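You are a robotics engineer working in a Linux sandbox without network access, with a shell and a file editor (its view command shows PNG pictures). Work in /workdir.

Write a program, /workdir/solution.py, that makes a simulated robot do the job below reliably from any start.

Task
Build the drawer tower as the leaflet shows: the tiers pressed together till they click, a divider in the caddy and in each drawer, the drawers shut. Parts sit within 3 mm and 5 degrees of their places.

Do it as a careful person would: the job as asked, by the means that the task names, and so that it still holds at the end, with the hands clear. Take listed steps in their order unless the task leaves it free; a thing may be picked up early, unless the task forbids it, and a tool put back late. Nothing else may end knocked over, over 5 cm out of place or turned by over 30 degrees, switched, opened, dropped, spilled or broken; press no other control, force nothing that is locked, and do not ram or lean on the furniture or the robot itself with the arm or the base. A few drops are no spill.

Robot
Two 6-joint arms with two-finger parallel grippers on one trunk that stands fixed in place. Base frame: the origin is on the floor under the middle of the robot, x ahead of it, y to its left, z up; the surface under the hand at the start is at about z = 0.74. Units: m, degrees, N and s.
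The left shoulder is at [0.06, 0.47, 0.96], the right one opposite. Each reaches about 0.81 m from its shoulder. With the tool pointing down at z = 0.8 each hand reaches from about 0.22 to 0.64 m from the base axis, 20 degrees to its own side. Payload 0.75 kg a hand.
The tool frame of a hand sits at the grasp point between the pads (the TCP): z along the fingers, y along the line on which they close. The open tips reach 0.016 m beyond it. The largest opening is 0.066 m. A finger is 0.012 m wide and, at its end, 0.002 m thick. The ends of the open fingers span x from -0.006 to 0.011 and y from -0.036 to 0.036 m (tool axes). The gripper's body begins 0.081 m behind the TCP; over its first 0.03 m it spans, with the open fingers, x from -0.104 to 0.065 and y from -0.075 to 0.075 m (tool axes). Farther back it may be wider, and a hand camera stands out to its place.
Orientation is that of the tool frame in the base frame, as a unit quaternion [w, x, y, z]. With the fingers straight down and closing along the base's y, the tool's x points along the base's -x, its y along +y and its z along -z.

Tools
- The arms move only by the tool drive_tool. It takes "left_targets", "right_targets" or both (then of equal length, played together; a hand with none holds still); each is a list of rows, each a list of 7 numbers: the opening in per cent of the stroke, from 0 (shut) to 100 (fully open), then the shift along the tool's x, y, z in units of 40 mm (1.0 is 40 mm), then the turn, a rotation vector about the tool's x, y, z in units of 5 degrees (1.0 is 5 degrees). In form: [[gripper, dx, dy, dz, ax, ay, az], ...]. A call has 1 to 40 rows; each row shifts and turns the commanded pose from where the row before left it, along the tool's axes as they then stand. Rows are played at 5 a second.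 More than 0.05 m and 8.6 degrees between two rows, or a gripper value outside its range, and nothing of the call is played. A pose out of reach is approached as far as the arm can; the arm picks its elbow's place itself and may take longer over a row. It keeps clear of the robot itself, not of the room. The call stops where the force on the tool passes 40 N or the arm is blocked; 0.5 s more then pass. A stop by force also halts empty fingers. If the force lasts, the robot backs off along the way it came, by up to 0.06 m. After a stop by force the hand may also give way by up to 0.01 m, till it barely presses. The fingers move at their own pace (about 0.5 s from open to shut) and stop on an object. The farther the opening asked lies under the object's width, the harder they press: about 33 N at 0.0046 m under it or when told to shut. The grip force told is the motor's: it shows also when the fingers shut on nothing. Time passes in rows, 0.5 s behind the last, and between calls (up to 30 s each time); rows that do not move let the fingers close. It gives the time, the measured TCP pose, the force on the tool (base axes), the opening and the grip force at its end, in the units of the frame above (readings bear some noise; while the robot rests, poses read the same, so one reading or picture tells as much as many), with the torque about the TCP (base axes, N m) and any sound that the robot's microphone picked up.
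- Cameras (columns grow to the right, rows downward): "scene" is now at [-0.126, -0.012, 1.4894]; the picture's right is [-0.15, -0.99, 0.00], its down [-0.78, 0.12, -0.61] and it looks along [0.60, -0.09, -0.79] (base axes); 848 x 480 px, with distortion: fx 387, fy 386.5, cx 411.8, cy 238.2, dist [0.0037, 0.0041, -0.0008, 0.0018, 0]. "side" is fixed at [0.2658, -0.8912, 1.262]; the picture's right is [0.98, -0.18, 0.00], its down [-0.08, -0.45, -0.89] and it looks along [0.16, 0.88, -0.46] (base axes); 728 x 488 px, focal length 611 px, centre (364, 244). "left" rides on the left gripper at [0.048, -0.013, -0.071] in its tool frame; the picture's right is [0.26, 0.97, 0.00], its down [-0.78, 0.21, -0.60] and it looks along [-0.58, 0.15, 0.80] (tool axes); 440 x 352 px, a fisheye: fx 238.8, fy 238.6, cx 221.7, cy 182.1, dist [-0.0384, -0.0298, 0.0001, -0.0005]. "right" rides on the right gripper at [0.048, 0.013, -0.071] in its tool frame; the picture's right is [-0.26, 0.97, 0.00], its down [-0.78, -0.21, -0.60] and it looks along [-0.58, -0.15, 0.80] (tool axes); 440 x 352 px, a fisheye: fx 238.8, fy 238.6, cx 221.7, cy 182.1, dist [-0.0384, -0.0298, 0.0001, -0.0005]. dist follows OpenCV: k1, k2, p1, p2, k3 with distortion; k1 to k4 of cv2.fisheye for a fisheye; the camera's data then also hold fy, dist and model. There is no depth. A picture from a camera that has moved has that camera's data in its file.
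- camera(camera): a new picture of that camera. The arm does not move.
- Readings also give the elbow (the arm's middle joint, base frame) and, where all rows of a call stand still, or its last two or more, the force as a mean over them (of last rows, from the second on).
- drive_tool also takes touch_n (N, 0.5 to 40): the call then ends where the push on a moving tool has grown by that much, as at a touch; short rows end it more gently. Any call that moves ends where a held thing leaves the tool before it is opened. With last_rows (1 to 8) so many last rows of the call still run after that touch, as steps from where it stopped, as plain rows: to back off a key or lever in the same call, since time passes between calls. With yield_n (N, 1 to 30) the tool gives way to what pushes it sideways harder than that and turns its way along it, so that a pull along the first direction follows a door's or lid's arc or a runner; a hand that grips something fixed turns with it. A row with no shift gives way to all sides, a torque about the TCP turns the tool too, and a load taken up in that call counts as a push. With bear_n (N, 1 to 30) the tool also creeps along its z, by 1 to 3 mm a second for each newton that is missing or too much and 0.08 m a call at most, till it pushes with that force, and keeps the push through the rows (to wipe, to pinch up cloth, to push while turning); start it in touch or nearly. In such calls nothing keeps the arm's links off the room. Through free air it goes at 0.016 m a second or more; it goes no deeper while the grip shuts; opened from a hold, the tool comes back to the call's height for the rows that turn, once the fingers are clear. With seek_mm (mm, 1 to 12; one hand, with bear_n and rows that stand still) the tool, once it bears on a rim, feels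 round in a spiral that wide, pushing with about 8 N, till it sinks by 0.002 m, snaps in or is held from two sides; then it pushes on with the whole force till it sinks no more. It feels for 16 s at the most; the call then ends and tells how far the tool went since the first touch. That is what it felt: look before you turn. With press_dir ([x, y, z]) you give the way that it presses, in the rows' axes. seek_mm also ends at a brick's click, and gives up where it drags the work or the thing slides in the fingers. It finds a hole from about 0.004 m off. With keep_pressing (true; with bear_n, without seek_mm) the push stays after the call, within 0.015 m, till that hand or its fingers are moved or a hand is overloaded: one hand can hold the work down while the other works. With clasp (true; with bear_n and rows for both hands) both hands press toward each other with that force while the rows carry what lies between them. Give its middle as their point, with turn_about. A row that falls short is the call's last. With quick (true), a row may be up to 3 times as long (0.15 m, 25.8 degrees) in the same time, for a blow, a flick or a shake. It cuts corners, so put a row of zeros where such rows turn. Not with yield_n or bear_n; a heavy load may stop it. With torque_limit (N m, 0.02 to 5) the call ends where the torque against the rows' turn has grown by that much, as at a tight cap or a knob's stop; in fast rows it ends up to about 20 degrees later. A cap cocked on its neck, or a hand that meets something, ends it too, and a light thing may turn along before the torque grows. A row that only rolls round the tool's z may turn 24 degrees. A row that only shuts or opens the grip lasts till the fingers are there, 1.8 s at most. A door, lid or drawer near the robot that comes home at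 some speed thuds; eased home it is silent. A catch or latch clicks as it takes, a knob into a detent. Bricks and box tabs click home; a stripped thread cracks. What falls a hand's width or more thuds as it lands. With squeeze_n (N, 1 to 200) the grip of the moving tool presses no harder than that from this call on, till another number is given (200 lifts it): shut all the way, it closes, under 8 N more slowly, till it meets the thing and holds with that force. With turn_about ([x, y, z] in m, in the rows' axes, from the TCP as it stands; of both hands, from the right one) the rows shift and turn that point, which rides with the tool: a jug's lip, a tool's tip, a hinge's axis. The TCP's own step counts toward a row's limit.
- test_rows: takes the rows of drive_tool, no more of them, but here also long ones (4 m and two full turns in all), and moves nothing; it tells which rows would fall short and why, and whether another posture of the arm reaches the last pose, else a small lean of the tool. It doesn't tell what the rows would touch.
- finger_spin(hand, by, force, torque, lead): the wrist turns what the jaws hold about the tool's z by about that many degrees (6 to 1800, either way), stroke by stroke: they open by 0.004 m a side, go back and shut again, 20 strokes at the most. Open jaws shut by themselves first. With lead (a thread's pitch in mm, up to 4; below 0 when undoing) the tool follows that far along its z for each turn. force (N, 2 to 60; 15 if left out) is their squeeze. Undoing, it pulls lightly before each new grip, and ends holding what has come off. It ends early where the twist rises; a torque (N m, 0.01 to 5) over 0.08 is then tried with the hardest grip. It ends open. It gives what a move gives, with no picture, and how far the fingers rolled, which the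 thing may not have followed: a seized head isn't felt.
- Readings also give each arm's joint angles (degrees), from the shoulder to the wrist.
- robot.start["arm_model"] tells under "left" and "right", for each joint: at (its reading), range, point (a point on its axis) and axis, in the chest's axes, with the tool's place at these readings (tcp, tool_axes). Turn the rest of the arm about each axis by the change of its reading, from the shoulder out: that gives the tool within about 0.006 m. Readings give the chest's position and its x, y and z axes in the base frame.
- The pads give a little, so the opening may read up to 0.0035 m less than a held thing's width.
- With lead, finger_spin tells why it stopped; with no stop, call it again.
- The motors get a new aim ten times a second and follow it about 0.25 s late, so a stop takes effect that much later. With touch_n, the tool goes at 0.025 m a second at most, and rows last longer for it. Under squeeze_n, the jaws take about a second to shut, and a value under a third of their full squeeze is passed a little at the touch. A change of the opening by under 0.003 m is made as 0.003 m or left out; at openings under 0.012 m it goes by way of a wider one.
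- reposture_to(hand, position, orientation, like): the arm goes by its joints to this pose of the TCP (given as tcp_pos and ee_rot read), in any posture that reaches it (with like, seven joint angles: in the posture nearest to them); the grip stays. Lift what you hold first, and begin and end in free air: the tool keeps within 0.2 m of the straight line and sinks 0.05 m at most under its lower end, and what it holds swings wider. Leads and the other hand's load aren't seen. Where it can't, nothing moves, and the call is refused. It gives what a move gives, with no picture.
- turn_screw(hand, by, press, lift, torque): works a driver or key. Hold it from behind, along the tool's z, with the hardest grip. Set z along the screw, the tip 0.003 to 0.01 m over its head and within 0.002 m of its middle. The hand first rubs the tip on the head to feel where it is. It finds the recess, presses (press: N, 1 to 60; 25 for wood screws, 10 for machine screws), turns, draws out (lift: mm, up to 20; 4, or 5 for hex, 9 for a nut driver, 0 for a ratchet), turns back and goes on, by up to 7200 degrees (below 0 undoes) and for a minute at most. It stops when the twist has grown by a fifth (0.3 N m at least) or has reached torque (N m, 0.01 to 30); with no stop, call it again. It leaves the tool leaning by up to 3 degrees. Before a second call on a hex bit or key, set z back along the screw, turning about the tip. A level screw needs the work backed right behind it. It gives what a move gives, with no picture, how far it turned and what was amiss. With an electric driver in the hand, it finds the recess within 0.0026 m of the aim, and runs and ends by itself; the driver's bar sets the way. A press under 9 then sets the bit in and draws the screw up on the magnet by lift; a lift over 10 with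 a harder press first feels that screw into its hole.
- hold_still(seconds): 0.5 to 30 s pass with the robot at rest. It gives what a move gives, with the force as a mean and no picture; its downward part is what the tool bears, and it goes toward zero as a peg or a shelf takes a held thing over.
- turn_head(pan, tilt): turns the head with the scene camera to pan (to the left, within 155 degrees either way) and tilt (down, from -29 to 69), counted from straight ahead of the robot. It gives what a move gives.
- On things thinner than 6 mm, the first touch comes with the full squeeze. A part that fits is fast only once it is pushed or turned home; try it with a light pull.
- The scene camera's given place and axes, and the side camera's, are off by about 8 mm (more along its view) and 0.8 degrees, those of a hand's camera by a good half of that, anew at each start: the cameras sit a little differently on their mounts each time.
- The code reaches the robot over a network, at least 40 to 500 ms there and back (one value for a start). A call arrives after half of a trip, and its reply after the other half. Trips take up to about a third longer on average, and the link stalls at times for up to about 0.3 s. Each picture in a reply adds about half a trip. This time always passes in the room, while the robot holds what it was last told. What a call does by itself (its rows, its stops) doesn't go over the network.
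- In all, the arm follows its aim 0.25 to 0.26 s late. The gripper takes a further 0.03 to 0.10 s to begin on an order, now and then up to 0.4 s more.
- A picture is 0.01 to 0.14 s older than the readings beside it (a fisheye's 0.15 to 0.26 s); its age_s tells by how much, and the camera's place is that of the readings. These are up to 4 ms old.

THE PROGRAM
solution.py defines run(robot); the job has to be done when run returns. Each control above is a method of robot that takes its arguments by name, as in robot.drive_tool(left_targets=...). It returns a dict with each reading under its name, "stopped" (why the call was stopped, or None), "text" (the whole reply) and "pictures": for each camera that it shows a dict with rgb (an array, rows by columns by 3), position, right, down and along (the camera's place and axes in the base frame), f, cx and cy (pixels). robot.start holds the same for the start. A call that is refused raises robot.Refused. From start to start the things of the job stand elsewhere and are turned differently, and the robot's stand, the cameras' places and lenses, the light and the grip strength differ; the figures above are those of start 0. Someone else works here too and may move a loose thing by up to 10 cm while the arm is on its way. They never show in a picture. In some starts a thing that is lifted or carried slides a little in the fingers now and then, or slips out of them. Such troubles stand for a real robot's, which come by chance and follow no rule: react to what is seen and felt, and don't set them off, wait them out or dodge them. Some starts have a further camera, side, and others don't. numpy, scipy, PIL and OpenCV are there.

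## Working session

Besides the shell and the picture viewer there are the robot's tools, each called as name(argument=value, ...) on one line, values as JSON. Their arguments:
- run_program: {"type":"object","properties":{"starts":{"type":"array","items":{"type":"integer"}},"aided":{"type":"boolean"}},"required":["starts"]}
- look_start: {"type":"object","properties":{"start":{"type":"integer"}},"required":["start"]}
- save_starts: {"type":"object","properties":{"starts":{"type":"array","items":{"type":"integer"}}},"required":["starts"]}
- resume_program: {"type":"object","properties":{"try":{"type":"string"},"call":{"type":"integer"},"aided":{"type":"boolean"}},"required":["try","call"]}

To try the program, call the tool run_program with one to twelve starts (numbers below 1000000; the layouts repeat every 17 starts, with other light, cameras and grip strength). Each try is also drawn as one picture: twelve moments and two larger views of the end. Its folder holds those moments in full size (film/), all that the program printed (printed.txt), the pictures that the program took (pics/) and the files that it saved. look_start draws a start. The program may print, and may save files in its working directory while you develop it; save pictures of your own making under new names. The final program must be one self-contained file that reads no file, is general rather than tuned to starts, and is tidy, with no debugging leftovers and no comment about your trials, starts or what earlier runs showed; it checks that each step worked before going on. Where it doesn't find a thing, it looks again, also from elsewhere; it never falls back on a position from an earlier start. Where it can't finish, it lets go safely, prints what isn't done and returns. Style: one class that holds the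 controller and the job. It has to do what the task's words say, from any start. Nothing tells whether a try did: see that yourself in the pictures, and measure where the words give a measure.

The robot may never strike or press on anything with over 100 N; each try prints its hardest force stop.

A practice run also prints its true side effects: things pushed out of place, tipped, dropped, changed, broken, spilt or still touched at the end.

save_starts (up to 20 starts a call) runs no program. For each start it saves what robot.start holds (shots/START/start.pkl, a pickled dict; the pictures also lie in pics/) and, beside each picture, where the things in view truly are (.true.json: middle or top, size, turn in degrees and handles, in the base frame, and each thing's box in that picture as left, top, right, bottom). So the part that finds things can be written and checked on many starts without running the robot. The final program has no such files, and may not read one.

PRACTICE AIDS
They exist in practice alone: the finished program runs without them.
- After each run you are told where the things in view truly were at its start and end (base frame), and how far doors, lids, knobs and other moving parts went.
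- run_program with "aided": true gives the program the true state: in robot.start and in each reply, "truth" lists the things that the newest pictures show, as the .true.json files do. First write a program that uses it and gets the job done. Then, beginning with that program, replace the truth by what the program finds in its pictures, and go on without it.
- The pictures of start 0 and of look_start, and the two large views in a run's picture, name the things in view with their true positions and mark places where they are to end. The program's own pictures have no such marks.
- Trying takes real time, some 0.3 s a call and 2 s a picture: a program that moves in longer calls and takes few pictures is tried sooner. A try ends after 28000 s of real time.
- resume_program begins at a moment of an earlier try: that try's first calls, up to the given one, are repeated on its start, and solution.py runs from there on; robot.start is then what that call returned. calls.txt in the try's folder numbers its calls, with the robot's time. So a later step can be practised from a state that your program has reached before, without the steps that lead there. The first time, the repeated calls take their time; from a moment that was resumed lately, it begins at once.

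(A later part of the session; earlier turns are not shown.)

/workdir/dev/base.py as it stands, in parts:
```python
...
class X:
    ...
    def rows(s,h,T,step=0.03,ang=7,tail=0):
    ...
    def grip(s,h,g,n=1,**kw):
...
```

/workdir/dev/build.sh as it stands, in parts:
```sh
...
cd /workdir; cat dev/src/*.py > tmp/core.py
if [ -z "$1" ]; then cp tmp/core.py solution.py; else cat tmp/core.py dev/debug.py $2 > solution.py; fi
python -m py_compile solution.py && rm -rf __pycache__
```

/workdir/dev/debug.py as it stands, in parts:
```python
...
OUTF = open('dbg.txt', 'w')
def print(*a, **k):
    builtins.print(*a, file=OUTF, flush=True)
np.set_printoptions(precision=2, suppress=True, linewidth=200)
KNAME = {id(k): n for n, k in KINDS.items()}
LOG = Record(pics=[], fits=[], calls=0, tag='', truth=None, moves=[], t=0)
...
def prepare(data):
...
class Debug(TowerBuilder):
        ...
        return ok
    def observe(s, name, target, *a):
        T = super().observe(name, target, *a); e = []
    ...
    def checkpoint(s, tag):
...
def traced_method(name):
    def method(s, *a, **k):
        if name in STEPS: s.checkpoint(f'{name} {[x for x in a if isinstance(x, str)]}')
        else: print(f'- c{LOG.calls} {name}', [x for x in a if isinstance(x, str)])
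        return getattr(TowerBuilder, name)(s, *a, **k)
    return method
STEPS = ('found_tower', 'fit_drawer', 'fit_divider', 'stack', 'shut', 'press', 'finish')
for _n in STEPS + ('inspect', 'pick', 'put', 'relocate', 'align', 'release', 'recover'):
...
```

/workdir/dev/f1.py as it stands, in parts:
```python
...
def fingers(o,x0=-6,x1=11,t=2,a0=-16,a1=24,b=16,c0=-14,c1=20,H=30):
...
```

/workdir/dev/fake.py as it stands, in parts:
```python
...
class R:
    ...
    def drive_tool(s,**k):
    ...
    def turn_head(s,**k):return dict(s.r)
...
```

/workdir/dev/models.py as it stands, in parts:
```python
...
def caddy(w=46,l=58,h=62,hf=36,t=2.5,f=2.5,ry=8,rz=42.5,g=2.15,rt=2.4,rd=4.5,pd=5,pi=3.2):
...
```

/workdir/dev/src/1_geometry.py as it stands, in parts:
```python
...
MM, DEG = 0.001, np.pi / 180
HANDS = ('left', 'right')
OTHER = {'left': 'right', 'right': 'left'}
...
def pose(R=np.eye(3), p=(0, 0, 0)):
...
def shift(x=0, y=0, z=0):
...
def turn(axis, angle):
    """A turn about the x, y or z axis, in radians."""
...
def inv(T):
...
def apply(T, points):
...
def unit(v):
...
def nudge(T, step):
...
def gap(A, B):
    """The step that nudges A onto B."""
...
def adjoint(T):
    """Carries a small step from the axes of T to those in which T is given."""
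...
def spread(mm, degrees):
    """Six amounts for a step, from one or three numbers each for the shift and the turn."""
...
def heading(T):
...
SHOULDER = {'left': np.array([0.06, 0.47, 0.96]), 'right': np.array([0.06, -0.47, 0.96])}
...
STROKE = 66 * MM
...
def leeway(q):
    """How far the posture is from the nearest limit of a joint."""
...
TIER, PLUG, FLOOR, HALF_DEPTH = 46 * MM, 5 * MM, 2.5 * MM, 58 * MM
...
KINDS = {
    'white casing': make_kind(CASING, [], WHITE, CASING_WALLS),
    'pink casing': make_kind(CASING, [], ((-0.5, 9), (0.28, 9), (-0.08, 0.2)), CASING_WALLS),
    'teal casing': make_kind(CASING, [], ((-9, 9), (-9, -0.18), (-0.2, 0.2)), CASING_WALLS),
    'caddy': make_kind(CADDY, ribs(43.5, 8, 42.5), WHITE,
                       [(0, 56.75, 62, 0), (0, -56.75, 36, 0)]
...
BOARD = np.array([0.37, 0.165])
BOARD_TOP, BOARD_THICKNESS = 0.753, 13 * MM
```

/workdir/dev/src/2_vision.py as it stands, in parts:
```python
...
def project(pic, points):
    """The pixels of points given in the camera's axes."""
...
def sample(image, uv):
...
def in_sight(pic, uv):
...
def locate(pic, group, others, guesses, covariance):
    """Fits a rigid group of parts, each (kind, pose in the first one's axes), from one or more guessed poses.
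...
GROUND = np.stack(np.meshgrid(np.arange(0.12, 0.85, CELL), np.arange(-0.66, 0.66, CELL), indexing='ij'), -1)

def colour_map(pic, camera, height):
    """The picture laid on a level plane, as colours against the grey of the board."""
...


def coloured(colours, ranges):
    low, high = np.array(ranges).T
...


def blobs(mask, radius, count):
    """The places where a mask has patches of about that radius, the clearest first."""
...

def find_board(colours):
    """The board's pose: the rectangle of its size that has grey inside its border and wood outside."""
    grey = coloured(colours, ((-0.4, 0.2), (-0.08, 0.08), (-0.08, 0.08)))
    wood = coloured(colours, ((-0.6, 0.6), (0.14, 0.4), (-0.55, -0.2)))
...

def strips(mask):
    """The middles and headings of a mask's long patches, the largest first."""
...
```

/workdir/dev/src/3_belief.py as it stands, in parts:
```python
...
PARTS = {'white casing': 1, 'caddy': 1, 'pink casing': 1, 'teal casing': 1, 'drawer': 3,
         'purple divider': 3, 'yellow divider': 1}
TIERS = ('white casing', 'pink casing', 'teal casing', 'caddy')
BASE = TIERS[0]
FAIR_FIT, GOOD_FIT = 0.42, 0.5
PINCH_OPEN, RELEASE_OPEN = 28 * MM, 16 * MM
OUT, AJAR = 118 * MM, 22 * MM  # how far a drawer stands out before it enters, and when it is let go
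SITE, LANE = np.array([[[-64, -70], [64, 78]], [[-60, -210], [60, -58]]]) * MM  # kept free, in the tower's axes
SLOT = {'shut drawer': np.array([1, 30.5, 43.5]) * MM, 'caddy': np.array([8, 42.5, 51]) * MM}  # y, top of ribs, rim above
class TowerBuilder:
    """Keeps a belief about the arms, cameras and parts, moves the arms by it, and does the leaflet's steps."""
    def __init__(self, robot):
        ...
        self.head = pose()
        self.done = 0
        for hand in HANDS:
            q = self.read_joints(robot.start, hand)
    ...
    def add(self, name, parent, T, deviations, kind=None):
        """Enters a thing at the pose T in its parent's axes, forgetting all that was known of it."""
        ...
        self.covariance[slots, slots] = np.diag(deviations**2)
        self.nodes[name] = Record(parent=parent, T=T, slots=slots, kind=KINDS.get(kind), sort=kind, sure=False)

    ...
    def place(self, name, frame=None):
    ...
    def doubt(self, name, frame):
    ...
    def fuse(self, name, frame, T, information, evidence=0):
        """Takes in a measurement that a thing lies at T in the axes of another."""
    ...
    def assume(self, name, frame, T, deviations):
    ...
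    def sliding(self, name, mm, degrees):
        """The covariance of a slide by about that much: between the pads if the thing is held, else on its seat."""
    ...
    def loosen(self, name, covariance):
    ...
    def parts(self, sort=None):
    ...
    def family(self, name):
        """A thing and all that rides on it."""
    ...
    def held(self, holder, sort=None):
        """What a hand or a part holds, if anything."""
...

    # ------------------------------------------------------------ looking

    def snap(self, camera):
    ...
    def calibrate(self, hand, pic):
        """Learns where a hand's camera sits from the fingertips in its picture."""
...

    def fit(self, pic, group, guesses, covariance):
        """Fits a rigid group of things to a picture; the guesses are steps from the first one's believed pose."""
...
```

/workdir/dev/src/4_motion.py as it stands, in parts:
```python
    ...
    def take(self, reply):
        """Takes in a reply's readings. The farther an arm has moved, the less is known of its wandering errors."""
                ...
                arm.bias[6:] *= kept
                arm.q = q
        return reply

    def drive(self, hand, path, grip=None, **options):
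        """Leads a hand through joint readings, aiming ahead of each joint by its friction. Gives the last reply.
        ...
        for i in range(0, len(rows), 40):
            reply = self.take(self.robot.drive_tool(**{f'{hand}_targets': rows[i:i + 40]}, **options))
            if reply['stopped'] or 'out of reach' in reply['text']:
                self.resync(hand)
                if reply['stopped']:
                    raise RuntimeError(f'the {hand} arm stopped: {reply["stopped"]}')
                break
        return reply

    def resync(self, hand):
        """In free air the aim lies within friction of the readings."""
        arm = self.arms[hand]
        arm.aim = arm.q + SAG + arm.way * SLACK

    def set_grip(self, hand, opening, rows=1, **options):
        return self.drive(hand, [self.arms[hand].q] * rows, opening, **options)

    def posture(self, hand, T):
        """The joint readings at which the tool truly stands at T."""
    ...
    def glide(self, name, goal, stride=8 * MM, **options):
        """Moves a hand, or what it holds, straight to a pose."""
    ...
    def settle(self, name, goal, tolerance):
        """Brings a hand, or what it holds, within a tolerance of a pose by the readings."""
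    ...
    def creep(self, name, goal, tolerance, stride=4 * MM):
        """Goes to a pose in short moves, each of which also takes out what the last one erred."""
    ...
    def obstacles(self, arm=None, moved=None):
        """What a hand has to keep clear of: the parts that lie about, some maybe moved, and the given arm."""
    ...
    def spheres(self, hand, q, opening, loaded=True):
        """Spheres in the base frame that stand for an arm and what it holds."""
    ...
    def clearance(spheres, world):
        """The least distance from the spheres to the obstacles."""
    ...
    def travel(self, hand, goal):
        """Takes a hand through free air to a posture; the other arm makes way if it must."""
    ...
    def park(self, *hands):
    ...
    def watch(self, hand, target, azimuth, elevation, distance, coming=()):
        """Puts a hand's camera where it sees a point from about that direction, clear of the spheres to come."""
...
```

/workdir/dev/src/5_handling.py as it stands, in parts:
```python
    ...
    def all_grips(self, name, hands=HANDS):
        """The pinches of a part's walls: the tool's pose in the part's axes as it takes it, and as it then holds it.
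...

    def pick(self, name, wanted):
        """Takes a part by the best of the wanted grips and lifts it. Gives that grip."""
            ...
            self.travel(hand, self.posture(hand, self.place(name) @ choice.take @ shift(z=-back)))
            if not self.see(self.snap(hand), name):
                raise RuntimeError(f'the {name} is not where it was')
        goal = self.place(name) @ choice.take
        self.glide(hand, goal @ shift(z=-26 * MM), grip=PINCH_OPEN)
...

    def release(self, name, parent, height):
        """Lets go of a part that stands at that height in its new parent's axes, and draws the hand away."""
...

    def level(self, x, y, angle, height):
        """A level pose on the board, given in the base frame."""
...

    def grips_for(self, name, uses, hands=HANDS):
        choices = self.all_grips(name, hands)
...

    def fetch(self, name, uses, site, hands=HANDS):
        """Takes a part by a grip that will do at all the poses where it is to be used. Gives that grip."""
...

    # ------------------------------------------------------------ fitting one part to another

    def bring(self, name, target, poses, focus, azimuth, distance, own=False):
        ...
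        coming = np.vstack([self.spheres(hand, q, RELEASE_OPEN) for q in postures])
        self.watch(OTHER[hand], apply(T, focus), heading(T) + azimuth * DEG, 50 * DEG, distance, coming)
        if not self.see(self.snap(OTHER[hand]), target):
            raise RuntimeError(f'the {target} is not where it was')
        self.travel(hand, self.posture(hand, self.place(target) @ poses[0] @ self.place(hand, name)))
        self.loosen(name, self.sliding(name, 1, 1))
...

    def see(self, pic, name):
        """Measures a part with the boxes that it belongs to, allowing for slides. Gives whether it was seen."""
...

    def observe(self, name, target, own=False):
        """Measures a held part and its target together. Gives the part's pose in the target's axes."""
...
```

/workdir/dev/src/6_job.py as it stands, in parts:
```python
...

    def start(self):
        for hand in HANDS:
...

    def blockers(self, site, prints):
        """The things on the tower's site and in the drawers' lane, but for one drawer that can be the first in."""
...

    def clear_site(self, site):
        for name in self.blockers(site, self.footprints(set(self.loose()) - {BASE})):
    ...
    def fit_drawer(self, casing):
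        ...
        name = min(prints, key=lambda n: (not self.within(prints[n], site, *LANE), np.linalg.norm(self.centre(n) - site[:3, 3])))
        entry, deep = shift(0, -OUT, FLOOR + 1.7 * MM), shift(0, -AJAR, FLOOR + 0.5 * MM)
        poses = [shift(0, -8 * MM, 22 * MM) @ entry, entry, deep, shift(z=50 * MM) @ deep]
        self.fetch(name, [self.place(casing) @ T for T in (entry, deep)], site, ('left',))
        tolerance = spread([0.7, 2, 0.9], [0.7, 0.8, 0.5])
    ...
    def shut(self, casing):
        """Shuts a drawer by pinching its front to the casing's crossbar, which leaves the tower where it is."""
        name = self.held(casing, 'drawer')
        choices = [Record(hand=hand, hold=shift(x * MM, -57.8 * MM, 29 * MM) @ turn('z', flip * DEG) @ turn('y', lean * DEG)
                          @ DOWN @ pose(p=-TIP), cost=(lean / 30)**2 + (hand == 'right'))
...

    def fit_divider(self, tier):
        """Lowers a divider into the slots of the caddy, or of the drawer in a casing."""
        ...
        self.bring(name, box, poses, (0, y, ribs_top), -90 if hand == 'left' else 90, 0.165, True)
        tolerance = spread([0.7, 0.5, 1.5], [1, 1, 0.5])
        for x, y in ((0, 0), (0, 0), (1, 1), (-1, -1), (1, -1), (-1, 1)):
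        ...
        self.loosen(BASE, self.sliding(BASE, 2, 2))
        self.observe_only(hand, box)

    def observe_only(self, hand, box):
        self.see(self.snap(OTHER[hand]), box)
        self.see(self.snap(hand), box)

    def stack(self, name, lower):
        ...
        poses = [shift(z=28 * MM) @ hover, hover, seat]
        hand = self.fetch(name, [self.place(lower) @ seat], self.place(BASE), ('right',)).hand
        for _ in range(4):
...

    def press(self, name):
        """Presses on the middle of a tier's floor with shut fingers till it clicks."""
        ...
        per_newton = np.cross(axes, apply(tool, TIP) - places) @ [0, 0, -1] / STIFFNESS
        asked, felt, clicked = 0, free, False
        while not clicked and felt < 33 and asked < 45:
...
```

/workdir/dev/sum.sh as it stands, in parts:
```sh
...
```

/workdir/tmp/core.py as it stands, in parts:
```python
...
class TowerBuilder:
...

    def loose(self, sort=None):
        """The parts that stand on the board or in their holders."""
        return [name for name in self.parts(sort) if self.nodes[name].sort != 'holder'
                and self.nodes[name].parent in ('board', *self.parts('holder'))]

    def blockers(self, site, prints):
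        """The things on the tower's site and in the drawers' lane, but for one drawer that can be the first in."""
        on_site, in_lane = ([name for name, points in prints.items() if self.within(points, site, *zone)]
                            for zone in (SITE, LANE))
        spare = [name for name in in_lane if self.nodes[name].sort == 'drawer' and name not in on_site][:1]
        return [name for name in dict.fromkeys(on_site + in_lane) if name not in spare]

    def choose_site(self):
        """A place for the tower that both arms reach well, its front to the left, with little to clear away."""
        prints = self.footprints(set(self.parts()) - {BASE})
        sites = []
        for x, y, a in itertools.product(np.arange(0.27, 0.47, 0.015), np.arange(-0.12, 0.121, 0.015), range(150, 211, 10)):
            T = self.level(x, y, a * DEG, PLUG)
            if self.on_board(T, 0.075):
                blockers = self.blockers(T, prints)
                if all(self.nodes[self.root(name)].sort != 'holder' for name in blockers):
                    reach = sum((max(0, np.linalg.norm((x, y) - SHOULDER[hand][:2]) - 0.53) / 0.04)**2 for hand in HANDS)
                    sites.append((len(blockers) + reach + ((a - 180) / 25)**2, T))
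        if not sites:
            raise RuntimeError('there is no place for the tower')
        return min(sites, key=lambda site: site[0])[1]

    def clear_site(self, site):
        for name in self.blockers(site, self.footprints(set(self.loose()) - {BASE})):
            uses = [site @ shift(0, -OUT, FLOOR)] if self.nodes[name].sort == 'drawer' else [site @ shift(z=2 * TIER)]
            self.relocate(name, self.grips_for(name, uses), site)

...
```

View /workdir/tmp/leaf.png

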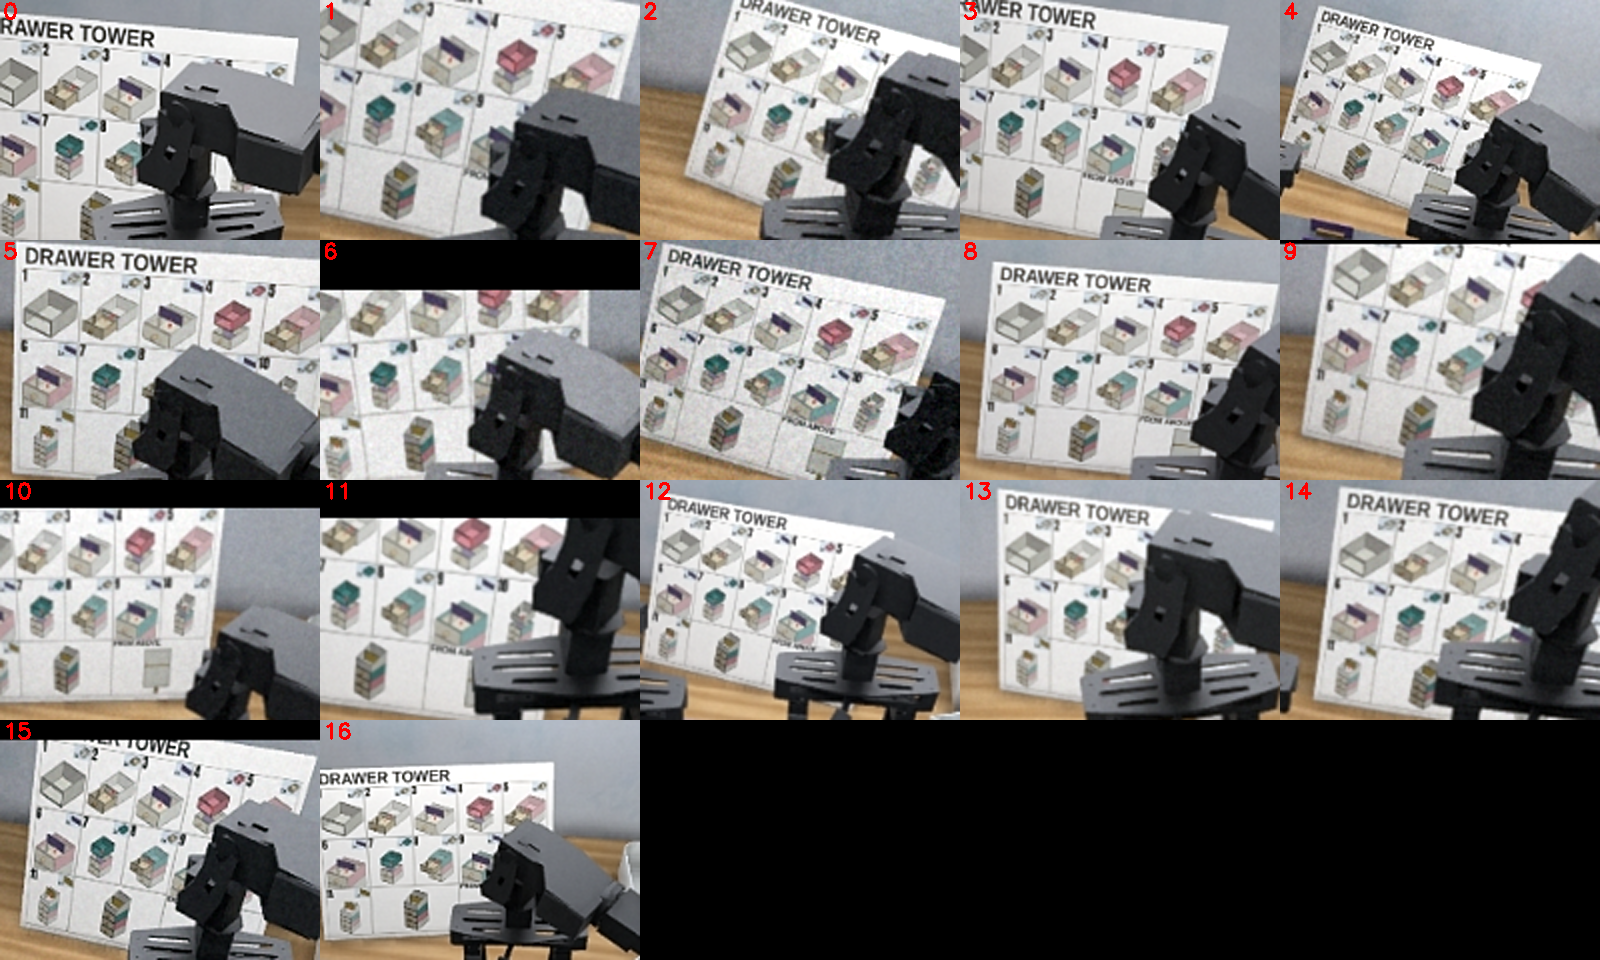

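```bash
cd /workdir
cp -r dev/src tmp/src_015 && python - <<'E'
import re
p='dev/src/3_belief.py'; s=open(p).read()
head=s[:s.index("    def fit(self, pic, group, guesses, covariance):")]
head=head.replace("kind=KINDS.get(kind), sort=kind, sure=False)","kind=KINDS.get(kind), sort=kind, sure=True, lead=1)")
head=head.replace("FAIR_FIT, GOOD_FIT = 0.42, 0.5\n","FAIR_FIT, GOOD_FIT = 0.42, 0.5\nCLEAR_LEAD = 0.12              # how much better a box has to fit one way round than the other\n")
head=head.replace("        self.done = 0\n","        self.done = self.troubles = 0\n")
head=head.replace('''    # ------------------------------------------------------------ looking
''','''    def loose(self, sort=None):
        """The parts that stand on the board or in their holders."""
        return [name for name in self.parts(sort) if self.nodes[name].sort != 'holder'
                and self.nodes[name].parent in ('board', *self.parts('holder'))]

    def centre(self, name):
        kind = self.nodes[name].kind
        return apply(self.place(name), (kind.low + kind.high) / 2)

    def lying(self, kind, xy):
        """The likely height of a loose part at that place, and how unsure its height and tilt are."""
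        inside = (BOARD - abs(apply(inv(self.place('board')), [*xy, BOARD_TOP])[:2])).min()
        if inside > 25 * MM:
            return -kind.low[2], 0.3, 0.2
        return -kind.low[2] - BOARD_THICKNESS * np.clip(0.3 - inside / 0.1, 0, 1), 5, 4

    def suppose(self, name, sort, T, mm, degrees):
        """Enters a loose part as standing at about the place and heading of T, yet to be seen from close by."""
        height, rise, tilt = self.lying(KINDS[sort], T[:2, 3])
        self.add(name, 'board', inv(self.place('board')) @ self.level(*T[:2, 3], heading(T), height),
                 spread([mm, mm, rise], [tilt, tilt, degrees]), sort)
        self.nodes[name].sure, self.nodes[name].lead = False, 0

    def level(self, x, y, angle, height):
        """A level pose on the board, given in the base frame."""
        board = self.place('board')
        local = inv(board) @ shift(x, y, BOARD_TOP) @ turn('z', angle)
        return board @ shift(*local[:2, 3], height) @ turn('z', heading(local))

    # ------------------------------------------------------------ looking
''')
tail='''    def neighbours(self, pic, T, group):
        """The things that may hide a group which lies at T in the camera's axes."""
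        seen = [(self.nodes[name].kind, self.place(name, pic.camera)) for name in self.parts()
                if name not in group and self.nodes[self.root(name)].sure]
        return [(kind, place) for kind, place in seen if np.linalg.norm(place[:3, 3] - T[:3, 3]) < 0.2]

    def fit(self, pic, group, stray=0, step=pose()):
        """Fits a rigid group of things to a picture, about a step from where the first is believed to be."""
        T = self.place(group[0], pic.camera)
        covariance = self.doubt(group[0], pic.camera) + np.diag(spread(1.2, 0.8)**2) + stray
        return locate(pic, [(self.nodes[name].kind, self.place(name, group[0])) for name in group],
                      self.neighbours(pic, T, group), [T @ step], covariance)

    def orient(self, pic, name):
        """Weighs whether a box stands as believed or turned half round, and turns the belief if so."""
        node = self.nodes[name]
        if node.lead > CLEAR_LEAD or 'divider' in name:
            return
        middle = (node.kind.low + node.kind.high) / 2
        half = shift(0, middle[1]) @ turn('z', np.pi) @ shift(0, -middle[1])
        fits = [self.fit(pic, [name], step=step) for step in (pose(), half)]
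        if all(fits) and max(fit.score for fit in fits) > GOOD_FIT:
            node.lead += fits[0].score - fits[1].score
        if node.lead < 0:
            node.T, node.lead = node.T @ half, -node.lead
            carry = np.eye(len(self.covariance))
            carry[node.slots, node.slots] = adjoint(half)
            self.covariance = carry @ self.covariance @ carry.T

    def measure(self, pic, name, group=None, stray=None):
        """Fits a thing to a picture and takes the result in. Gives the fit's score, or 0 if it was not seen.

        With stray, a covariance, it is also sought that much farther from where it is believed to be.
        """
        group = group or self.family(name)
        fit, strayed = self.fit(pic, group), False
        score = fit.score if fit else 0
        good, better = (0.55, 0.12) if 'divider' in name else (0.72, 0.06)
        if stray is not None and score < good:
            wider = self.fit(pic, group, stray)
            if wider and wider.score > max(GOOD_FIT, score + better):
                fit, strayed = wider, True
        if fit is None or fit.score < FAIR_FIT:
            return 0

        def surprise():
            step = gap(self.place(name, pic.camera), fit.T)
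            return step @ np.linalg.solve(fit.information @ self.doubt(name, pic.camera) + np.eye(6), fit.information @ step)

        self.surprise = surprise()
        if strayed or (stray is not None and self.nodes[name].parent in HANDS and surprise() > 25):
            self.loosen(name, stray)
        trust = min(1, 20 / (surprise() + 1e-9))**2
        self.fuse(name, pic.camera, fit.T, trust * fit.information, trust * fit.evidence)
        return fit.score

    def see(self, pic, name):
        """Measures a part with the boxes that it belongs to, allowing for slides. Gives the score, as measure does."""
        root = self.root(name)
        if self.nodes[root].sort == 'holder':
            return self.measure(pic, name)
        group = [part for part in self.family(root) if part == root or 'divider' not in part]
        return self.measure(pic, root, group, self.sliding(root, 6, 5))

    def expect(self, camera, name):
        """Measures a part in a new picture; if it is not there, it has to be found anew."""
        pic = self.snap(camera)
        self.orient(pic, name)
        if not self.see(pic, name):
            self.nodes[self.root(name)].sure = False
            raise RuntimeError(f'the {name} is not where it should be')

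    def in_view(self, pic, name):
        """The share of a thing that is neither outside the picture nor behind the robot's fingers."""
        points = apply(self.place(name, pic.camera), self.nodes[name].kind.coarse.points)
        return (in_sight(pic, project(pic, points)) & (points[:, 2] > 0.01)).mean()

    def inspect(self, name):
        """Looks closely at a loose thing with a hand's camera, and at its neighbours in the same picture."""
        node = self.nodes[name]
        hand = min(HANDS, key=lambda hand: np.linalg.norm(self.centre(name) - SHOULDER[hand]))
        for swing, elevation in ((0, 50), (35, 60), (-35, 45)):
            T, target = self.place(name), self.centre(name)
            x, y, _ = T[:3, 1] * np.sign(T[:3, 1] @ (target - SHOULDER[hand]))
            self.watch(hand, target, np.arctan2(y, x) + swing * DEG, elevation * DEG, 0.22)
            pic = self.snap(hand)
            seen = {part: apply(inv(self.place(pic.camera)), self.centre(part)) for part in self.loose()}
            for part in sorted(seen, key=lambda part: np.linalg.norm(seen[part]) + ('divider' in part)):
                distance = np.linalg.norm(seen[part])
                if part == name or (distance < 0.29 and seen[part][2] > 0.7 * distance and self.in_view(pic, part) > 0.6):
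                    self.orient(pic, part)
                    if self.see(pic, part) > (FAIR_FIT if 'divider' in part else GOOD_FIT + 0.05):
                        self.nodes[part].sure = True
            if node.sure and (node.lead > CLEAR_LEAD or 'divider' in name):
                break
        return node.sure

    def detect(self, pic, sort, count):
        """The likeliest places of boxes of one sort that no known thing accounts for, as fits to a picture."""
        kind, camera = KINDS[sort], self.place(pic.camera)
        known = [self.centre(name)[:2] for name in self.loose() if self.nodes[name].sure and 'divider' not in name]
        mask = coloured(colour_map(pic, camera, BOARD_TOP + 0.02, self.place('board')), kind.colour)
        fits = []
        for xy in blobs(mask, 0.05, count + 4):
            height, _, tilt = self.lying(kind, xy)
            guesses = [inv(camera) @ shift(*xy, BOARD_TOP + height) @ turn('z', a) for a in np.arange(0, 360, 20) * DEG]
            if all(np.linalg.norm(xy - place) > 0.06 for place in known):
                fits.append(locate(pic, [(kind, pose())], self.neighbours(pic, guesses[0], []), guesses,
                                   np.diag(spread([12, 12, 3], [2 + tilt / 2] * 2 + [8])**2)))
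        return sorted((fit for fit in fits if fit and fit.size > 20 and fit.score > 0.45), key=lambda fit: -fit.score)

    def enter(self, name, sort, pic, fit):
        """Enters a loose part where a fit shows it."""
        self.suppose(name, sort, self.place(pic.camera) @ fit.T, 30, 10)
        self.fuse(name, pic.camera, fit.T, fit.information / 4)

    def new_name(self, sort):
        return sort if PARTS[sort] == 1 else f'{sort} {len(self.parts(sort)) + 1}'

    def survey(self, pic):
        """Enters the boxes, and the dividers in their holders, that a picture shows and that are still wanted."""
        missing = {sort: count - len(self.parts(sort)) for sort, count in PARTS.items() if len(self.parts(sort)) < count}
        boxes = [(fit, sort) for sort, count in missing.items() if 'divider' not in sort
                 for fit in self.detect(pic, sort, count)]
        for fit, sort in sorted(boxes, key=lambda box: -box[0].score):
            xy = (self.place(pic.camera) @ fit.T)[:2, 3]
            taken = any(np.linalg.norm(self.centre(name)[:2] - xy) < 0.075 for name in self.loose() if 'divider' not in name)
            if not taken and len(self.parts(sort)) < PARTS[sort]:
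                self.enter(self.new_name(sort), sort, pic, fit)
        board = self.place('board')
        for sort in filter(lambda sort: 'divider' in sort, missing):
            colours = colour_map(pic, self.place(pic.camera), BOARD_TOP + 0.6 * KINDS[sort].high[2], board)
            for xy, angle in strips(coloured(colours, KINDS[sort].colour) * over(board, 0)):
                taken = any(np.linalg.norm(self.centre(name)[:2] - xy) < 0.025 for name in self.parts(sort))
                if not taken and len(self.parts(sort)) < PARTS[sort]:
                    name = self.new_name(sort)
                    holder = f'holder of {name}'
                    self.add(holder, 'board', inv(board) @ self.level(*xy, angle, 0), spread([30, 30, 0.2], [0.2, 0.2, 5]), 'holder')
                    self.assume(holder, pic.camera, self.place(holder, pic.camera), spread([4, 4, 1e3], 1e3))
                    self.add(name, holder, pose(), spread([0.5, 0.3, 0.2], [1, 0.2, 0.3]), sort)
                    self.nodes[name].sure = False

    def overviews(self):
        """Pictures of the work: from the head, and then from each hand over its half of the board."""
        self.park()
        yield self.snap('scene')
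        for hand, side in zip(HANDS, (-1, 1)):
            self.watch(hand, apply(self.place('board'), [side * 0.17, 0, 0]), side * 40 * DEG, 65 * DEG, 0.36)
            yield self.snap(hand)
            self.park()

    def find(self, name):
        """Seeks a box that has been moved or has fallen, first in overviews and then where it was last."""
        node, last = self.nodes[name], self.place(name)
        if len(self.family(name)) > 1:
            if not self.inspect(name):
                self.park()
                self.measure(self.snap('scene'), name, stray=self.sliding(name, 50, 10))
            return node.sure or self.inspect(name)
        for pic in self.overviews():
            camera = self.place(pic.camera)
            fits = self.detect(pic, node.sort, PARTS[node.sort])
            for fit in sorted(fits, key=lambda fit: np.linalg.norm(gap(camera @ fit.T, last)[:2]) - fit.score)[:2]:
                self.suppose(name, node.sort, camera @ fit.T, 8, 5)
                if self.inspect(name):
                    return True
            self.suppose(name, node.sort, last, 15, 12)
            if self.inspect(name):
                return True
        return False

    def review(self):
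        """Looks over the board, and finds anew whatever is no longer where it was."""
        self.park()
        pic = self.snap('scene')
        for name in self.loose():
            if 'divider' not in name and self.nodes[name].sure:
                self.nodes[name].sure = self.measure(pic, name) > GOOD_FIT
        for name in self.loose():
            if not self.nodes[name].sure and not (self.inspect(name) if 'divider' in name else self.find(name)):
                raise RuntimeError(f'the {name} is nowhere to be found')
'''
open(p,'w').write(head+tail)

p='dev/src/2_vision.py'; s=open(p).read()
a=s.index("def colour_map"); b=s.index("def coloured")
s=s[:a]+'''def over(board, margin):
    """Tells which cells of the ground lie over the board, that far inside its border."""
    return (abs((GROUND - board[:2, 3]) @ board[:2, :2]) < BOARD - margin).all(-1)


def colour_map(pic, camera, height, board):
    """The picture laid on a level plane, as colours against the grey of the board; NaN where it shows nothing."""
    points = apply(inv(camera), np.dstack([GROUND, np.full(GROUND.shape[:2], height)]))
    uv = project(pic, points)
    shown = (unit(points)[..., 2] > 0.5) & ((uv > 0) & (uv < pic.blind.shape[::-1])).all(-1)
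    seen = np.log(sample(pic.smooth, uv) + 6)
    seen -= np.median(seen[shown & in_sight(pic, uv) & over(board, np.array([0.12, 0.06]))], 0)
    seen[~shown] = np.nan
    return np.dstack([seen.mean(2), seen[..., 0] - seen[..., 1], seen[..., 2] - seen[..., 1]])


'''+s[b:]
s=s.replace('''def find_board(colours):
    """The board's pose: the rectangle of its size that has grey inside its border and wood outside."""
''','''def find_board(pic, camera):
    """The board's pose: the rectangle of its size that has grey inside its border and wood outside."""
    colours = colour_map(pic, camera, BOARD_TOP, shift(0.43) @ turn('z', -np.pi / 2))
''')
open(p,'w').write(s)

p='dev/src/4_motion.py'; s=open(p).read()
s=s.replace('''            reply = self.take(self.robot.drive_tool(**{f'{hand}_targets': rows[i:i + 40]}, **options))
            if reply['stopped'] or 'out of reach' in reply['text']:
                self.resync(hand)
                if reply['stopped']:
                    raise RuntimeError(f'the {hand} arm stopped: {reply["stopped"]}')
                break
        return reply
''','''            reply = self.take(self.robot.drive_tool(**{f'{hand}_targets': rows[i:i + 40]}, **options))
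            if reply['stopped'] or 'out of reach' in reply['text']:
                self.resync(hand)
                break
        self.check_grips(hand, reply['stopped'] or '')
        if reply['stopped']:
            raise RuntimeError(f'the {hand} arm stopped: {reply["stopped"]}')
        return reply

    def check_grips(self, moved, stop):
        """A part that has left the fingers is taken to lie below them till it is found."""
        for hand, arm in self.arms.items():
            name = self.held(hand)
            if name and (arm.opening < 0.8 * MM or (hand == moved and 'left the tool' in stop)):
                self.suppose(name, self.nodes[name].sort, self.place(name), 15, 12)
                raise RuntimeError(f'the {name} has slipped out of the fingers')
''')
open(p,'w').write(s)

p='dev/src/5_handling.py'; s=open(p).read()
a=s.index("    def pick("); b=s.index("    def release(")
s=s[:a]+'''    def approach(self, name, wanted):
        """Brings open fingers over the best of the wanted grips, looking at the part on the way. Gives that grip."""
        choice = None
        for back in (70 * MM, 32 * MM, 32 * MM, 32 * MM):
            options = self.usable(name, self.place(name), wanted, True, 40)
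            if not options:
                raise RuntimeError(f'there is no way to take the {name}')
            choice = next((c for c in options if choice and c.hand == choice.hand and c.take is choice.take), options[0])
            goal = self.place(name) @ choice.take
            self.arms[choice.hand].grip = STROKE
            self.travel(choice.hand, self.posture(choice.hand, goal @ shift(z=-back)))
            self.expect(choice.hand, name)
            if back < 50 * MM and (abs(gap(goal, self.place(name) @ choice.take)) < spread(8, 6)).all():
                return choice
        raise RuntimeError(f'the {name} does not stay in place')

    def pick(self, name, wanted):
        """Takes a part by the best of the wanted grips and lifts it."""
        choice = self.approach(name, wanted)
        hand, goal = choice.hand, self.place(name) @ choice.take
        self.glide(hand, goal @ shift(z=-26 * MM), grip=PINCH_OPEN)
        self.glide(hand, goal)
        self.settle(hand, goal, spread([2.5, 1.5, 1.5], 2))
        error = gap(goal, self.place(hand)) * [1, 0, 1, 0, 1, 0]
        up = self.place(name)[:3, 2]
        askew = not np.allclose(choice.take, choice.hold)
        if not 0.8 * MM < self.set_grip(hand, 0, squeeze_n=12 if askew else 200)[f'{hand}_opening'] < 9 * MM:
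            self.nodes[name].sure = False
            raise RuntimeError(f'the fingers have missed the {name}')
        self.add(name, hand, inv(nudge(choice.hold, error)), spread(0.2, 0.2), self.nodes[name].sort)
        self.loosen(name, self.sliding(name, 2, 2.5))
        self.glide(hand, pose(p=up * 20 * MM) @ self.place(hand), 3 * MM)
        self.glide(hand, shift(z=25 * MM) @ self.place(hand) @ shift(z=-10 * MM), squeeze_n=200)

'''+s[b:]
s=s.replace('''        if not self.see(self.snap(hand), name):
            raise RuntimeError(f'the {name} is not where it was put')
''','''        self.expect(hand, name)
''')
a=s.index("    def level("); b=s.index("    def grips_for(")
s=s[:a]+'''    def free_places(self, name):
        """Level poses for a box on free places of the board, off the tower's site; the handiest first."""
        kind, here = self.nodes[name].kind, self.place(name)
        others = np.vstack(list(self.footprints(set(self.parts()) - set(self.family(name))).values()))
        places = []
        for x, y, a in itertools.product(np.arange(0.24, 0.6, 0.02), np.arange(-0.46, 0.47, 0.02), range(0, 360, 30)):
            reach = min(np.hypot(x - SHOULDER[hand][0], y - SHOULDER[hand][1]) for hand in HANDS)
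            swing = abs((a * DEG - heading(here) + np.pi) % (2 * np.pi) - np.pi)
            places.append((np.hypot(x - here[0, 3], y - here[1, 3]) + 3 * max(0, reach - 0.48) + 0.03 * swing, x, y, a))
        for _, x, y, a in sorted(places):
            T = self.level(x, y, a * DEG, -kind.low[2])
            if (self.on_board(T, np.array([0.035, 0.06]))
                    and not self.within(others, T, kind.low[:2] - 15 * MM, kind.high[:2] + 15 * MM)
                    and not any(self.within(apply(T, kind.coarse.points), self.site, *zone) for zone in (SITE, LANE))):
                yield T

    def relocate(self, name, wanted):
        """Puts a box on a free place where one of the wanted grips takes it."""
        now = self.usable(name, self.place(name), self.all_grips(name), True)
        for T in self.free_places(name) if now else ():
            both = self.usable(name, T, now, limit=12)
            if both and self.usable(name, T, wanted, True, 1):
                self.pick(name, both)
                return self.put(name, T)
        raise RuntimeError(f'there is no way to bring the {name} to a free place')

    def present_grip(self, name):
        hand = self.nodes[name].parent
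        return [Record(hand=hand, hold=self.place(hand, name), cost=0)]

    def set_down(self, name):
        for T in self.free_places(name):
            if self.usable(name, T, self.present_grip(name)):
                return self.put(name, T)
        raise RuntimeError(f'there is no free place for the {name}')

'''+s[b:]
a=s.index("    def fetch("); b=s.index("    # ------------------------------------------------------------ fitting")
s=s[:a]+'''    def fetch(self, name, uses, hands=HANDS):
        """Gets a box into a grip that will do at all the poses where it is to be used."""
        if self.nodes[name].parent in HANDS:
            if self.nodes[name].parent in hands and all(self.usable(name, T, self.present_grip(name)) for T in uses):
                return
            self.set_down(name)
        wanted = self.grips_for(name, uses, hands)
        if not self.usable(name, self.place(name), wanted, True, 1):
            self.relocate(name, wanted)
        self.pick(name, wanted)

'''+s[b:]
s=s.replace('''        self.watch(OTHER[hand], apply(T, focus), heading(T) + azimuth * DEG, 50 * DEG, distance, coming)
        if not self.see(self.snap(OTHER[hand]), target):
            raise RuntimeError(f'the {target} is not where it was')
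''','''        azimuth += (0, 20, -20)[self.troubles % 3]
        self.watch(OTHER[hand], apply(T, focus), heading(T) + azimuth * DEG, 50 * DEG, distance, coming)
        self.expect(OTHER[hand], target)
''')
a=s.index("    def see("); b=s.index("    def observe(")
s=s[:a]+s[b:]
open(p,'w').write(s)
E
```

```text
(no output)
```

```bash
cd /workdir && python - <<'E'
p='dev/src/3_belief.py'; s=open(p).read()
s=s.replace('''        seen = [(self.nodes[name].kind, self.place(name, pic.camera)) for name in self.parts()
                if name not in group and self.nodes[self.root(name)].sure]
''','''        seen = [(self.nodes[name].kind, self.place(name, pic.camera)) for name in self.parts() if name not in group]
''')
s=s.replace('''        known = [self.centre(name)[:2] for name in self.loose() if self.nodes[name].sure and 'divider' not in name]
''','''        unsure = [name for name in self.loose() if not self.nodes[name].sure]
        known = [self.centre(name)[:2] for name in self.loose() if name not in unsure and 'divider' not in name]
''')
s=s.replace("self.neighbours(pic, guesses[0], [])","self.neighbours(pic, guesses[0], unsure)")
s=s.replace("        self.done = self.troubles = 0\n","        self.site = None\n        self.done = self.troubles = self.clicks = 0\n")
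open(p,'w').write(s)

p='dev/src/4_motion.py'; s=open(p).read()
s=s.replace('''                arm.q = q
        return reply
''','''                arm.q = q
        self.clicks += 'snap' in (reply.get('heard') or '')
        return reply
''')
open(p,'w').write(s)

p='dev/src/6_job.py'; s=open(p).read()
a=s.index("    def start("); b=s.index("    def blockers(")
s=s[:a]+'''    def find_parts(self):
        """Calibrates the hands' cameras, and finds the board and all parts."""
        for hand in HANDS:
            if not self.calibrate(hand, prepare(self.robot.start['pictures'][hand])):
                self.calibrate(hand, self.snap(hand))
        self.robot.turn_head(pan=0, tilt=50)
        for pic in self.overviews():
            if 'board' not in self.nodes:
                self.add('board', None, find_board(pic, self.place(pic.camera)), spread([30, 30, 1.5], [0.1, 0.1, 3]))
                self.assume('board', pic.camera, self.place('board', pic.camera), spread([5, 5, 1e3], [1e3, 1e3, 1]))
            self.survey(pic)
            missing = [sort for sort, count in PARTS.items() if len(self.parts(sort)) < count]
            if not missing:
                break
        else:
            raise RuntimeError(f'a {missing[0]} is nowhere to be found')
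        for name in sorted(self.loose(), key=lambda name: -abs(self.centre(name)[1])):
            if not self.nodes[name].sure or self.nodes[name].lead < CLEAR_LEAD:
                self.inspect(name)

'''+s[b:]
a=s.index("    def clear_site("); b=s.index("        entry, deep =")
s=s[:a]+'''    def clear_site(self):
        for name in self.blockers(self.site, self.footprints(set(self.loose()) - {BASE})):
            use = shift(0, -OUT, FLOOR) if self.nodes[name].sort == 'drawer' else shift(z=2 * TIER)
            self.relocate(name, self.grips_for(name, [self.site @ use]))

    def found_tower(self):
        """Stands the lowest casing where both arms can work on it."""
        if self.site is None:
            self.site = self.choose_site()
        for name in filter(None, map(self.held, HANDS)):
            self.set_down(name)
        self.clear_site()
        self.fetch(BASE, [self.site])
        self.put(BASE, self.site)

    def drawer_in(self, casing):
        return self.held(casing, 'drawer') or self.held(casing, 'shut drawer')

    def add_drawer(self, casing):
        if not self.drawer_in(casing):
            self.fit_drawer(casing)
        self.shut(casing)

    def add_divider(self, tier):
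        box = self.drawer_in(tier) or tier
        if not self.held(box):
            self.fit_divider(box)
        if box != tier:
            self.shut(tier)

    def add_tier(self, name, lower):
        if self.nodes[name].parent != lower:
            self.clicks = 0
            self.stack(name, lower)
        if not self.clicks:
            self.press(name)

    def fit_drawer(self, casing):
        """Slides a drawer into a casing, most of the way."""
        name = self.held('left', 'drawer')
        if name is None:
            for other in filter(None, map(self.held, HANDS)):
                self.set_down(other)
            self.clear_site()
            prints = self.footprints(self.loose('drawer'))
            name = min(prints, key=lambda n: (not self.within(prints[n], self.site, *LANE),
                                              np.linalg.norm(self.centre(n) - self.site[:3, 3])))
'''+s[b:]
s=s.replace("for T in (entry, deep)], site, ('left',))","for T in (entry, deep)], ('left',))")
s=s.replace("        name = self.held(casing, 'drawer')\n        choices","        name = self.drawer_in(casing)\n        choices")
a=s.index("    def fit_divider("); b=s.index("        tolerance = spread([0.7, 0.5, 1.5]")
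s=s[:a]+'''    def fit_divider(self, box):
        """Lowers a divider into the slots of a drawer or the caddy."""
        sort = 'yellow divider' if box == 'caddy' else 'purple divider'
        y, ribs_top, rim = SLOT[self.nodes[box].sort]
        ways = [[shift(0, y, z) @ turn('z', flip) for z in (rim + 18 * MM, ribs_top + 5 * MM, FLOOR)] for flip in (0, np.pi)]
        name = self.held('left', sort) or self.held('right', sort)
        if name is None:
            name = min(self.loose(sort), key=lambda name: self.centre(name)[0])
            self.pick(name, [grip for way in ways for grip in self.grips_for(name, [self.place(box) @ T for T in way])])
        hand = self.nodes[name].parent

        def handiness(way):
            q = self.posture(hand, self.place(box) @ way[-1] @ self.place(hand, name))
            return min(leeway(q), 10 * DEG) - 0.02 * abs(q[5])

        poses = max(ways, key=handiness)
        _, hover, seat = poses
        self.bring(name, box, poses, (0, y, ribs_top), -90 if hand == 'left' else 90, 0.165, True)
'''+s[b:]
s=s.replace('''        self.observe_only(hand, box)

    def observe_only(self, hand, box):
        self.see(self.snap(OTHER[hand]), box)
        self.see(self.snap(hand), box)
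''','''        self.expect(OTHER[hand], box)
''')
a=s.index("        hand = self.fetch(name, [self.place(lower)"); b=s.index("    def press(")
s=s[:a]+'''        self.fetch(name, [self.place(lower) @ seat], ('right',))
        self.bring(name, lower, poses, (0, 0, TIER + 35 * MM), 90, 0.19)
        self.align(name, lower, shift(z=14 * MM) @ hover, spread([1.2, 1.2, 2], 1))
        self.align(name, lower, hover, tolerance)
        self.creep(name, self.place(lower) @ shift(z=-3 * MM) @ hover, tolerance)
        self.glide(name, shift(z=-11 * MM) @ self.place(name), 3 * MM)
        self.touched(name, lower)
        corners = apply(self.observe(name, lower), [[x, y, 0] for x in (-0.046, 0.046) for y in (-0.058, 0.058)])
        print('>>> got', (corners[:, 2] - TIER) / MM)
        if corners[:, 2].max() > TIER + 4 * MM:
            raise RuntimeError(f'the {name} sits on the rim of the {lower}')
        self.release(name, lower, TIER)
        self.add(name, lower, seat, spread(0.3, 0.2), name)
        self.loosen(BASE, self.sliding(BASE, 2, 2))
        self.expect('left', lower)

'''+s[b:]
a=s.index("        asked, felt, clicked = 0"); 
s=s[:a]+'''        asked, felt = 0, free
        while not self.clicks and felt < 33 and asked < 45:
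            more = np.clip((34 - felt) / 2, 2, 5)
            reply = self.drive(hand, [arm.q + per_newton * more] * 2)
            asked, felt = asked + more, reply[f'{hand}_force'][2]
        print('>>> press', free, asked, reply[f'{hand}_force'], gap(tool, self.place(hand)) / spread(1, 1))
        self.drive(hand, [arm.q - per_newton * asked * k / 6 for k in range(1, 7)])
        self.glide(hand, shift(z=80 * MM) @ self.place(hand))
        self.resync(hand)
        self.loosen(BASE, self.sliding(BASE, 3, 2))
        if not self.clicks:
            raise RuntimeError(f'the {name} does not click')

    def get_clear(self):
        """Takes both hands out of any contact, and looks at what they hold."""
        for hand, arm in self.arms.items():
            self.resync(hand)
            name = self.held(hand)
            if self.clearance(self.spheres(hand, arm.q, arm.opening), self.obstacles()) < 12 * MM:
                if name is None:
                    self.set_grip(hand, max(arm.grip, RELEASE_OPEN))
                    self.withdraw(hand)
                    continue
                x, y, _ = self.place(name, BASE)[:3, 3]
                if self.nodes[name].sort == 'drawer' and abs(x) < 20 * MM and -OUT - 8 * MM < y < 0:
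                    self.glide(name, self.place(name) @ shift(y=-OUT - 8 * MM - y), 5 * MM)
                self.glide(hand, shift(z=60 * MM) @ self.place(hand))
            if name:
                self.loosen(name, self.sliding(name, 5, 8))
                self.measure(self.snap(hand), name)

    def attempt(self, step, *arguments):
        """Does a step, after a trouble anew from how things then stand. Gives whether it is done."""
        for again in range(TRIES):
            try:
                if again:
                    self.get_clear()
                if self.done:
                    self.review()
                step(*arguments)
                return True
            except (RuntimeError, self.robot.Refused) as trouble:
                print(f'Trouble: {trouble}.')
                self.troubles += 1
                if self.site is not None and self.nodes[BASE].parent == 'board':
                    self.nodes[BASE].sure = False
        return False

    def build(self):
        steps = [('finding the parts', self.find_parts), ('setting up the white casing', self.found_tower)]
        for lower, upper in zip(TIERS, TIERS[1:]):
            steps += [(f'the drawer in the {lower}', self.add_drawer, lower),
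                      (f'the divider in the {lower}', self.add_divider, lower),
                      (f'the {upper} on the {lower}', self.add_tier, upper, lower)]
        steps += [('the divider in the caddy', self.add_divider, TIERS[-1]), ('the last look', self.park)]
        while self.done < len(steps) and self.attempt(*steps[self.done][1:]):
            self.done += 1
        if self.done < len(steps):
            print('Not done: ' + ', '.join(step[0] for step in steps[self.done:]) + '.')


def run(robot):
    TowerBuilder(robot).build()
'''
open(p,'w').write(s)
p='dev/src/3_belief.py'; s=open(p).read()
s=s.replace("FAIR_FIT, GOOD_FIT","TRIES = 5\nFAIR_FIT, GOOD_FIT",1)
open(p,'w').write(s)

p='dev/debug.py'; s=open(p).read()
s=s.replace('''        if name in STEPS: s.checkpoint(f'{name} {[x for x in a if isinstance(x, str)]}')
''','''        if name == 'attempt': s.checkpoint(f'{a[0].__name__} {list(a[1:])}')
''').replace("STEPS = ('found_tower', 'fit_drawer', 'fit_divider', 'stack', 'shut', 'press', 'finish')","STEPS = ('attempt', 'fit_drawer', 'fit_divider', 'stack', 'shut', 'press', 'get_clear', 'find', 'set_down')")
s=s.replace("        return getattr(TowerBuilder, name)(s, *a, **k)\n    return method","        return getattr(TowerBuilder, name)(s, *a, **k)\n    method.__name__ = name\n    return method")
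s=s.replace("    builtins.print(*a, file=OUTF, flush=True)\n","    builtins.print(*a, file=OUTF, flush=True)\n    if str(a[0]).startswith(('Trouble', 'Not done')): builtins.print(LOG.calls, str(a[0])[:110])\n")
s=s.replace("    def observe(s,","""    def orient(s, pic, name):
        before = s.nodes[name].lead; T = s.nodes[name].T; super().orient(pic, name)
        if s.nodes[name].lead != before: print(f"  lead {name} {s.nodes[name].lead:.2f}", 'flipped' * bool(abs(T - s.nodes[name].T).max() > 1))
    def observe(s,""")
open(p,'w').write(s)
E
sed -i 's/the |/Trouble|Not done|/' dev/sum.sh; dev/build.sh dbg; cat dev/plan.py | head -70
```

```text
"""Runs the job on a kinematic fake with perfect sight, on the saved layouts."""
import sys,json;sys.path.insert(0,'/workdir/dev')
from fake import *
from solution import *
import builtins;print=builtins.print
class Sim(TowerBuilder):
    def start(s):
        th=json.load(open(f'/workdir/shots/{s.i}/pics/000_scene.true.json'))['things']
        for c in('left','right','side'):
            try:th+=[t for t in json.load(open(f'/workdir/shots/{s.i}/pics/000_{c}.true.json'))['things'] if not any(t['centre']==u['centre'] for u in th)]
            except FileNotFoundError:pass
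        b=[t for t in th if 'board' in t['name']][0];s.add('board',None,shift(*b['centre'][:2],.753)@turn('z',b['yaw']*DEG),spread(1,.1))
        for t in th:
            sort=[k for k in PARTS if all(w in t['name'] for w in k.split()) and 'leaflet' not in t['name']]
            if not sort:continue
            sort=sort[0];name=s.new_name(sort);T=inv(s.place('board'))@shift(*t['centre'][:2],.753-KINDS[sort].low[2])@turn('z',t['yaw']*DEG)@shift(y=.011*(sort=='drawer'))
            if 'divider' in sort:s.add('holder of '+name,'board',T,spread(1,1),'holder');s.add(name,'holder of '+name,pose(),spread(1,1),sort)
            else:s.add(name,'board',T,spread(1,1),sort)
        s.park()
    def snap(s,c):return None
    def measure(s,*a,**k):return True
    def pick(s,name,w):
        c=super().pick(name,w);z=c.take[:3,2];h=c.hold[:3,2];q=s.arms[c.hand].q
        s.notes.append(f"{name.split()[0][:3]}:{c.hand[0]}{np.arccos(-h[2])/DEG:.0f}"+(f"c{np.arccos(min(1,z@h))/DEG:.0f}" if z@h<.999 else ''));return c
    def watch(s,hand,target,az,el,d,coming=()):
        super().watch(hand,target,az,el,d,coming);v=target-s.place(hand+' camera')[:3,3];r=np.linalg.norm(v)
        s.notes.append(f"[{(np.arctan2(v[1],v[0])/DEG-az/DEG+180)%360-180:.0f},{-np.arcsin(v[2]/r)/DEG:.0f},{r*100:.0f}]")
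    def found_tower(s):
        super().found_tower();T=s.place(BASE);s.notes.append(f"SITE {T[0,3]:.2f} {T[1,3]:.2f} {heading(T)/DEG%360:.0f};")
for i in map(int,sys.argv[1:]):
    b=Sim(R(i));b.i=i;b.notes=[];t=time.time()
    try:b.build();e='OK'
    except RuntimeError as x:e=f'FAIL {x}'
    print(i,' '.join(b.notes),e,f'{time.time()-t:.0f}s',flush=True)
```

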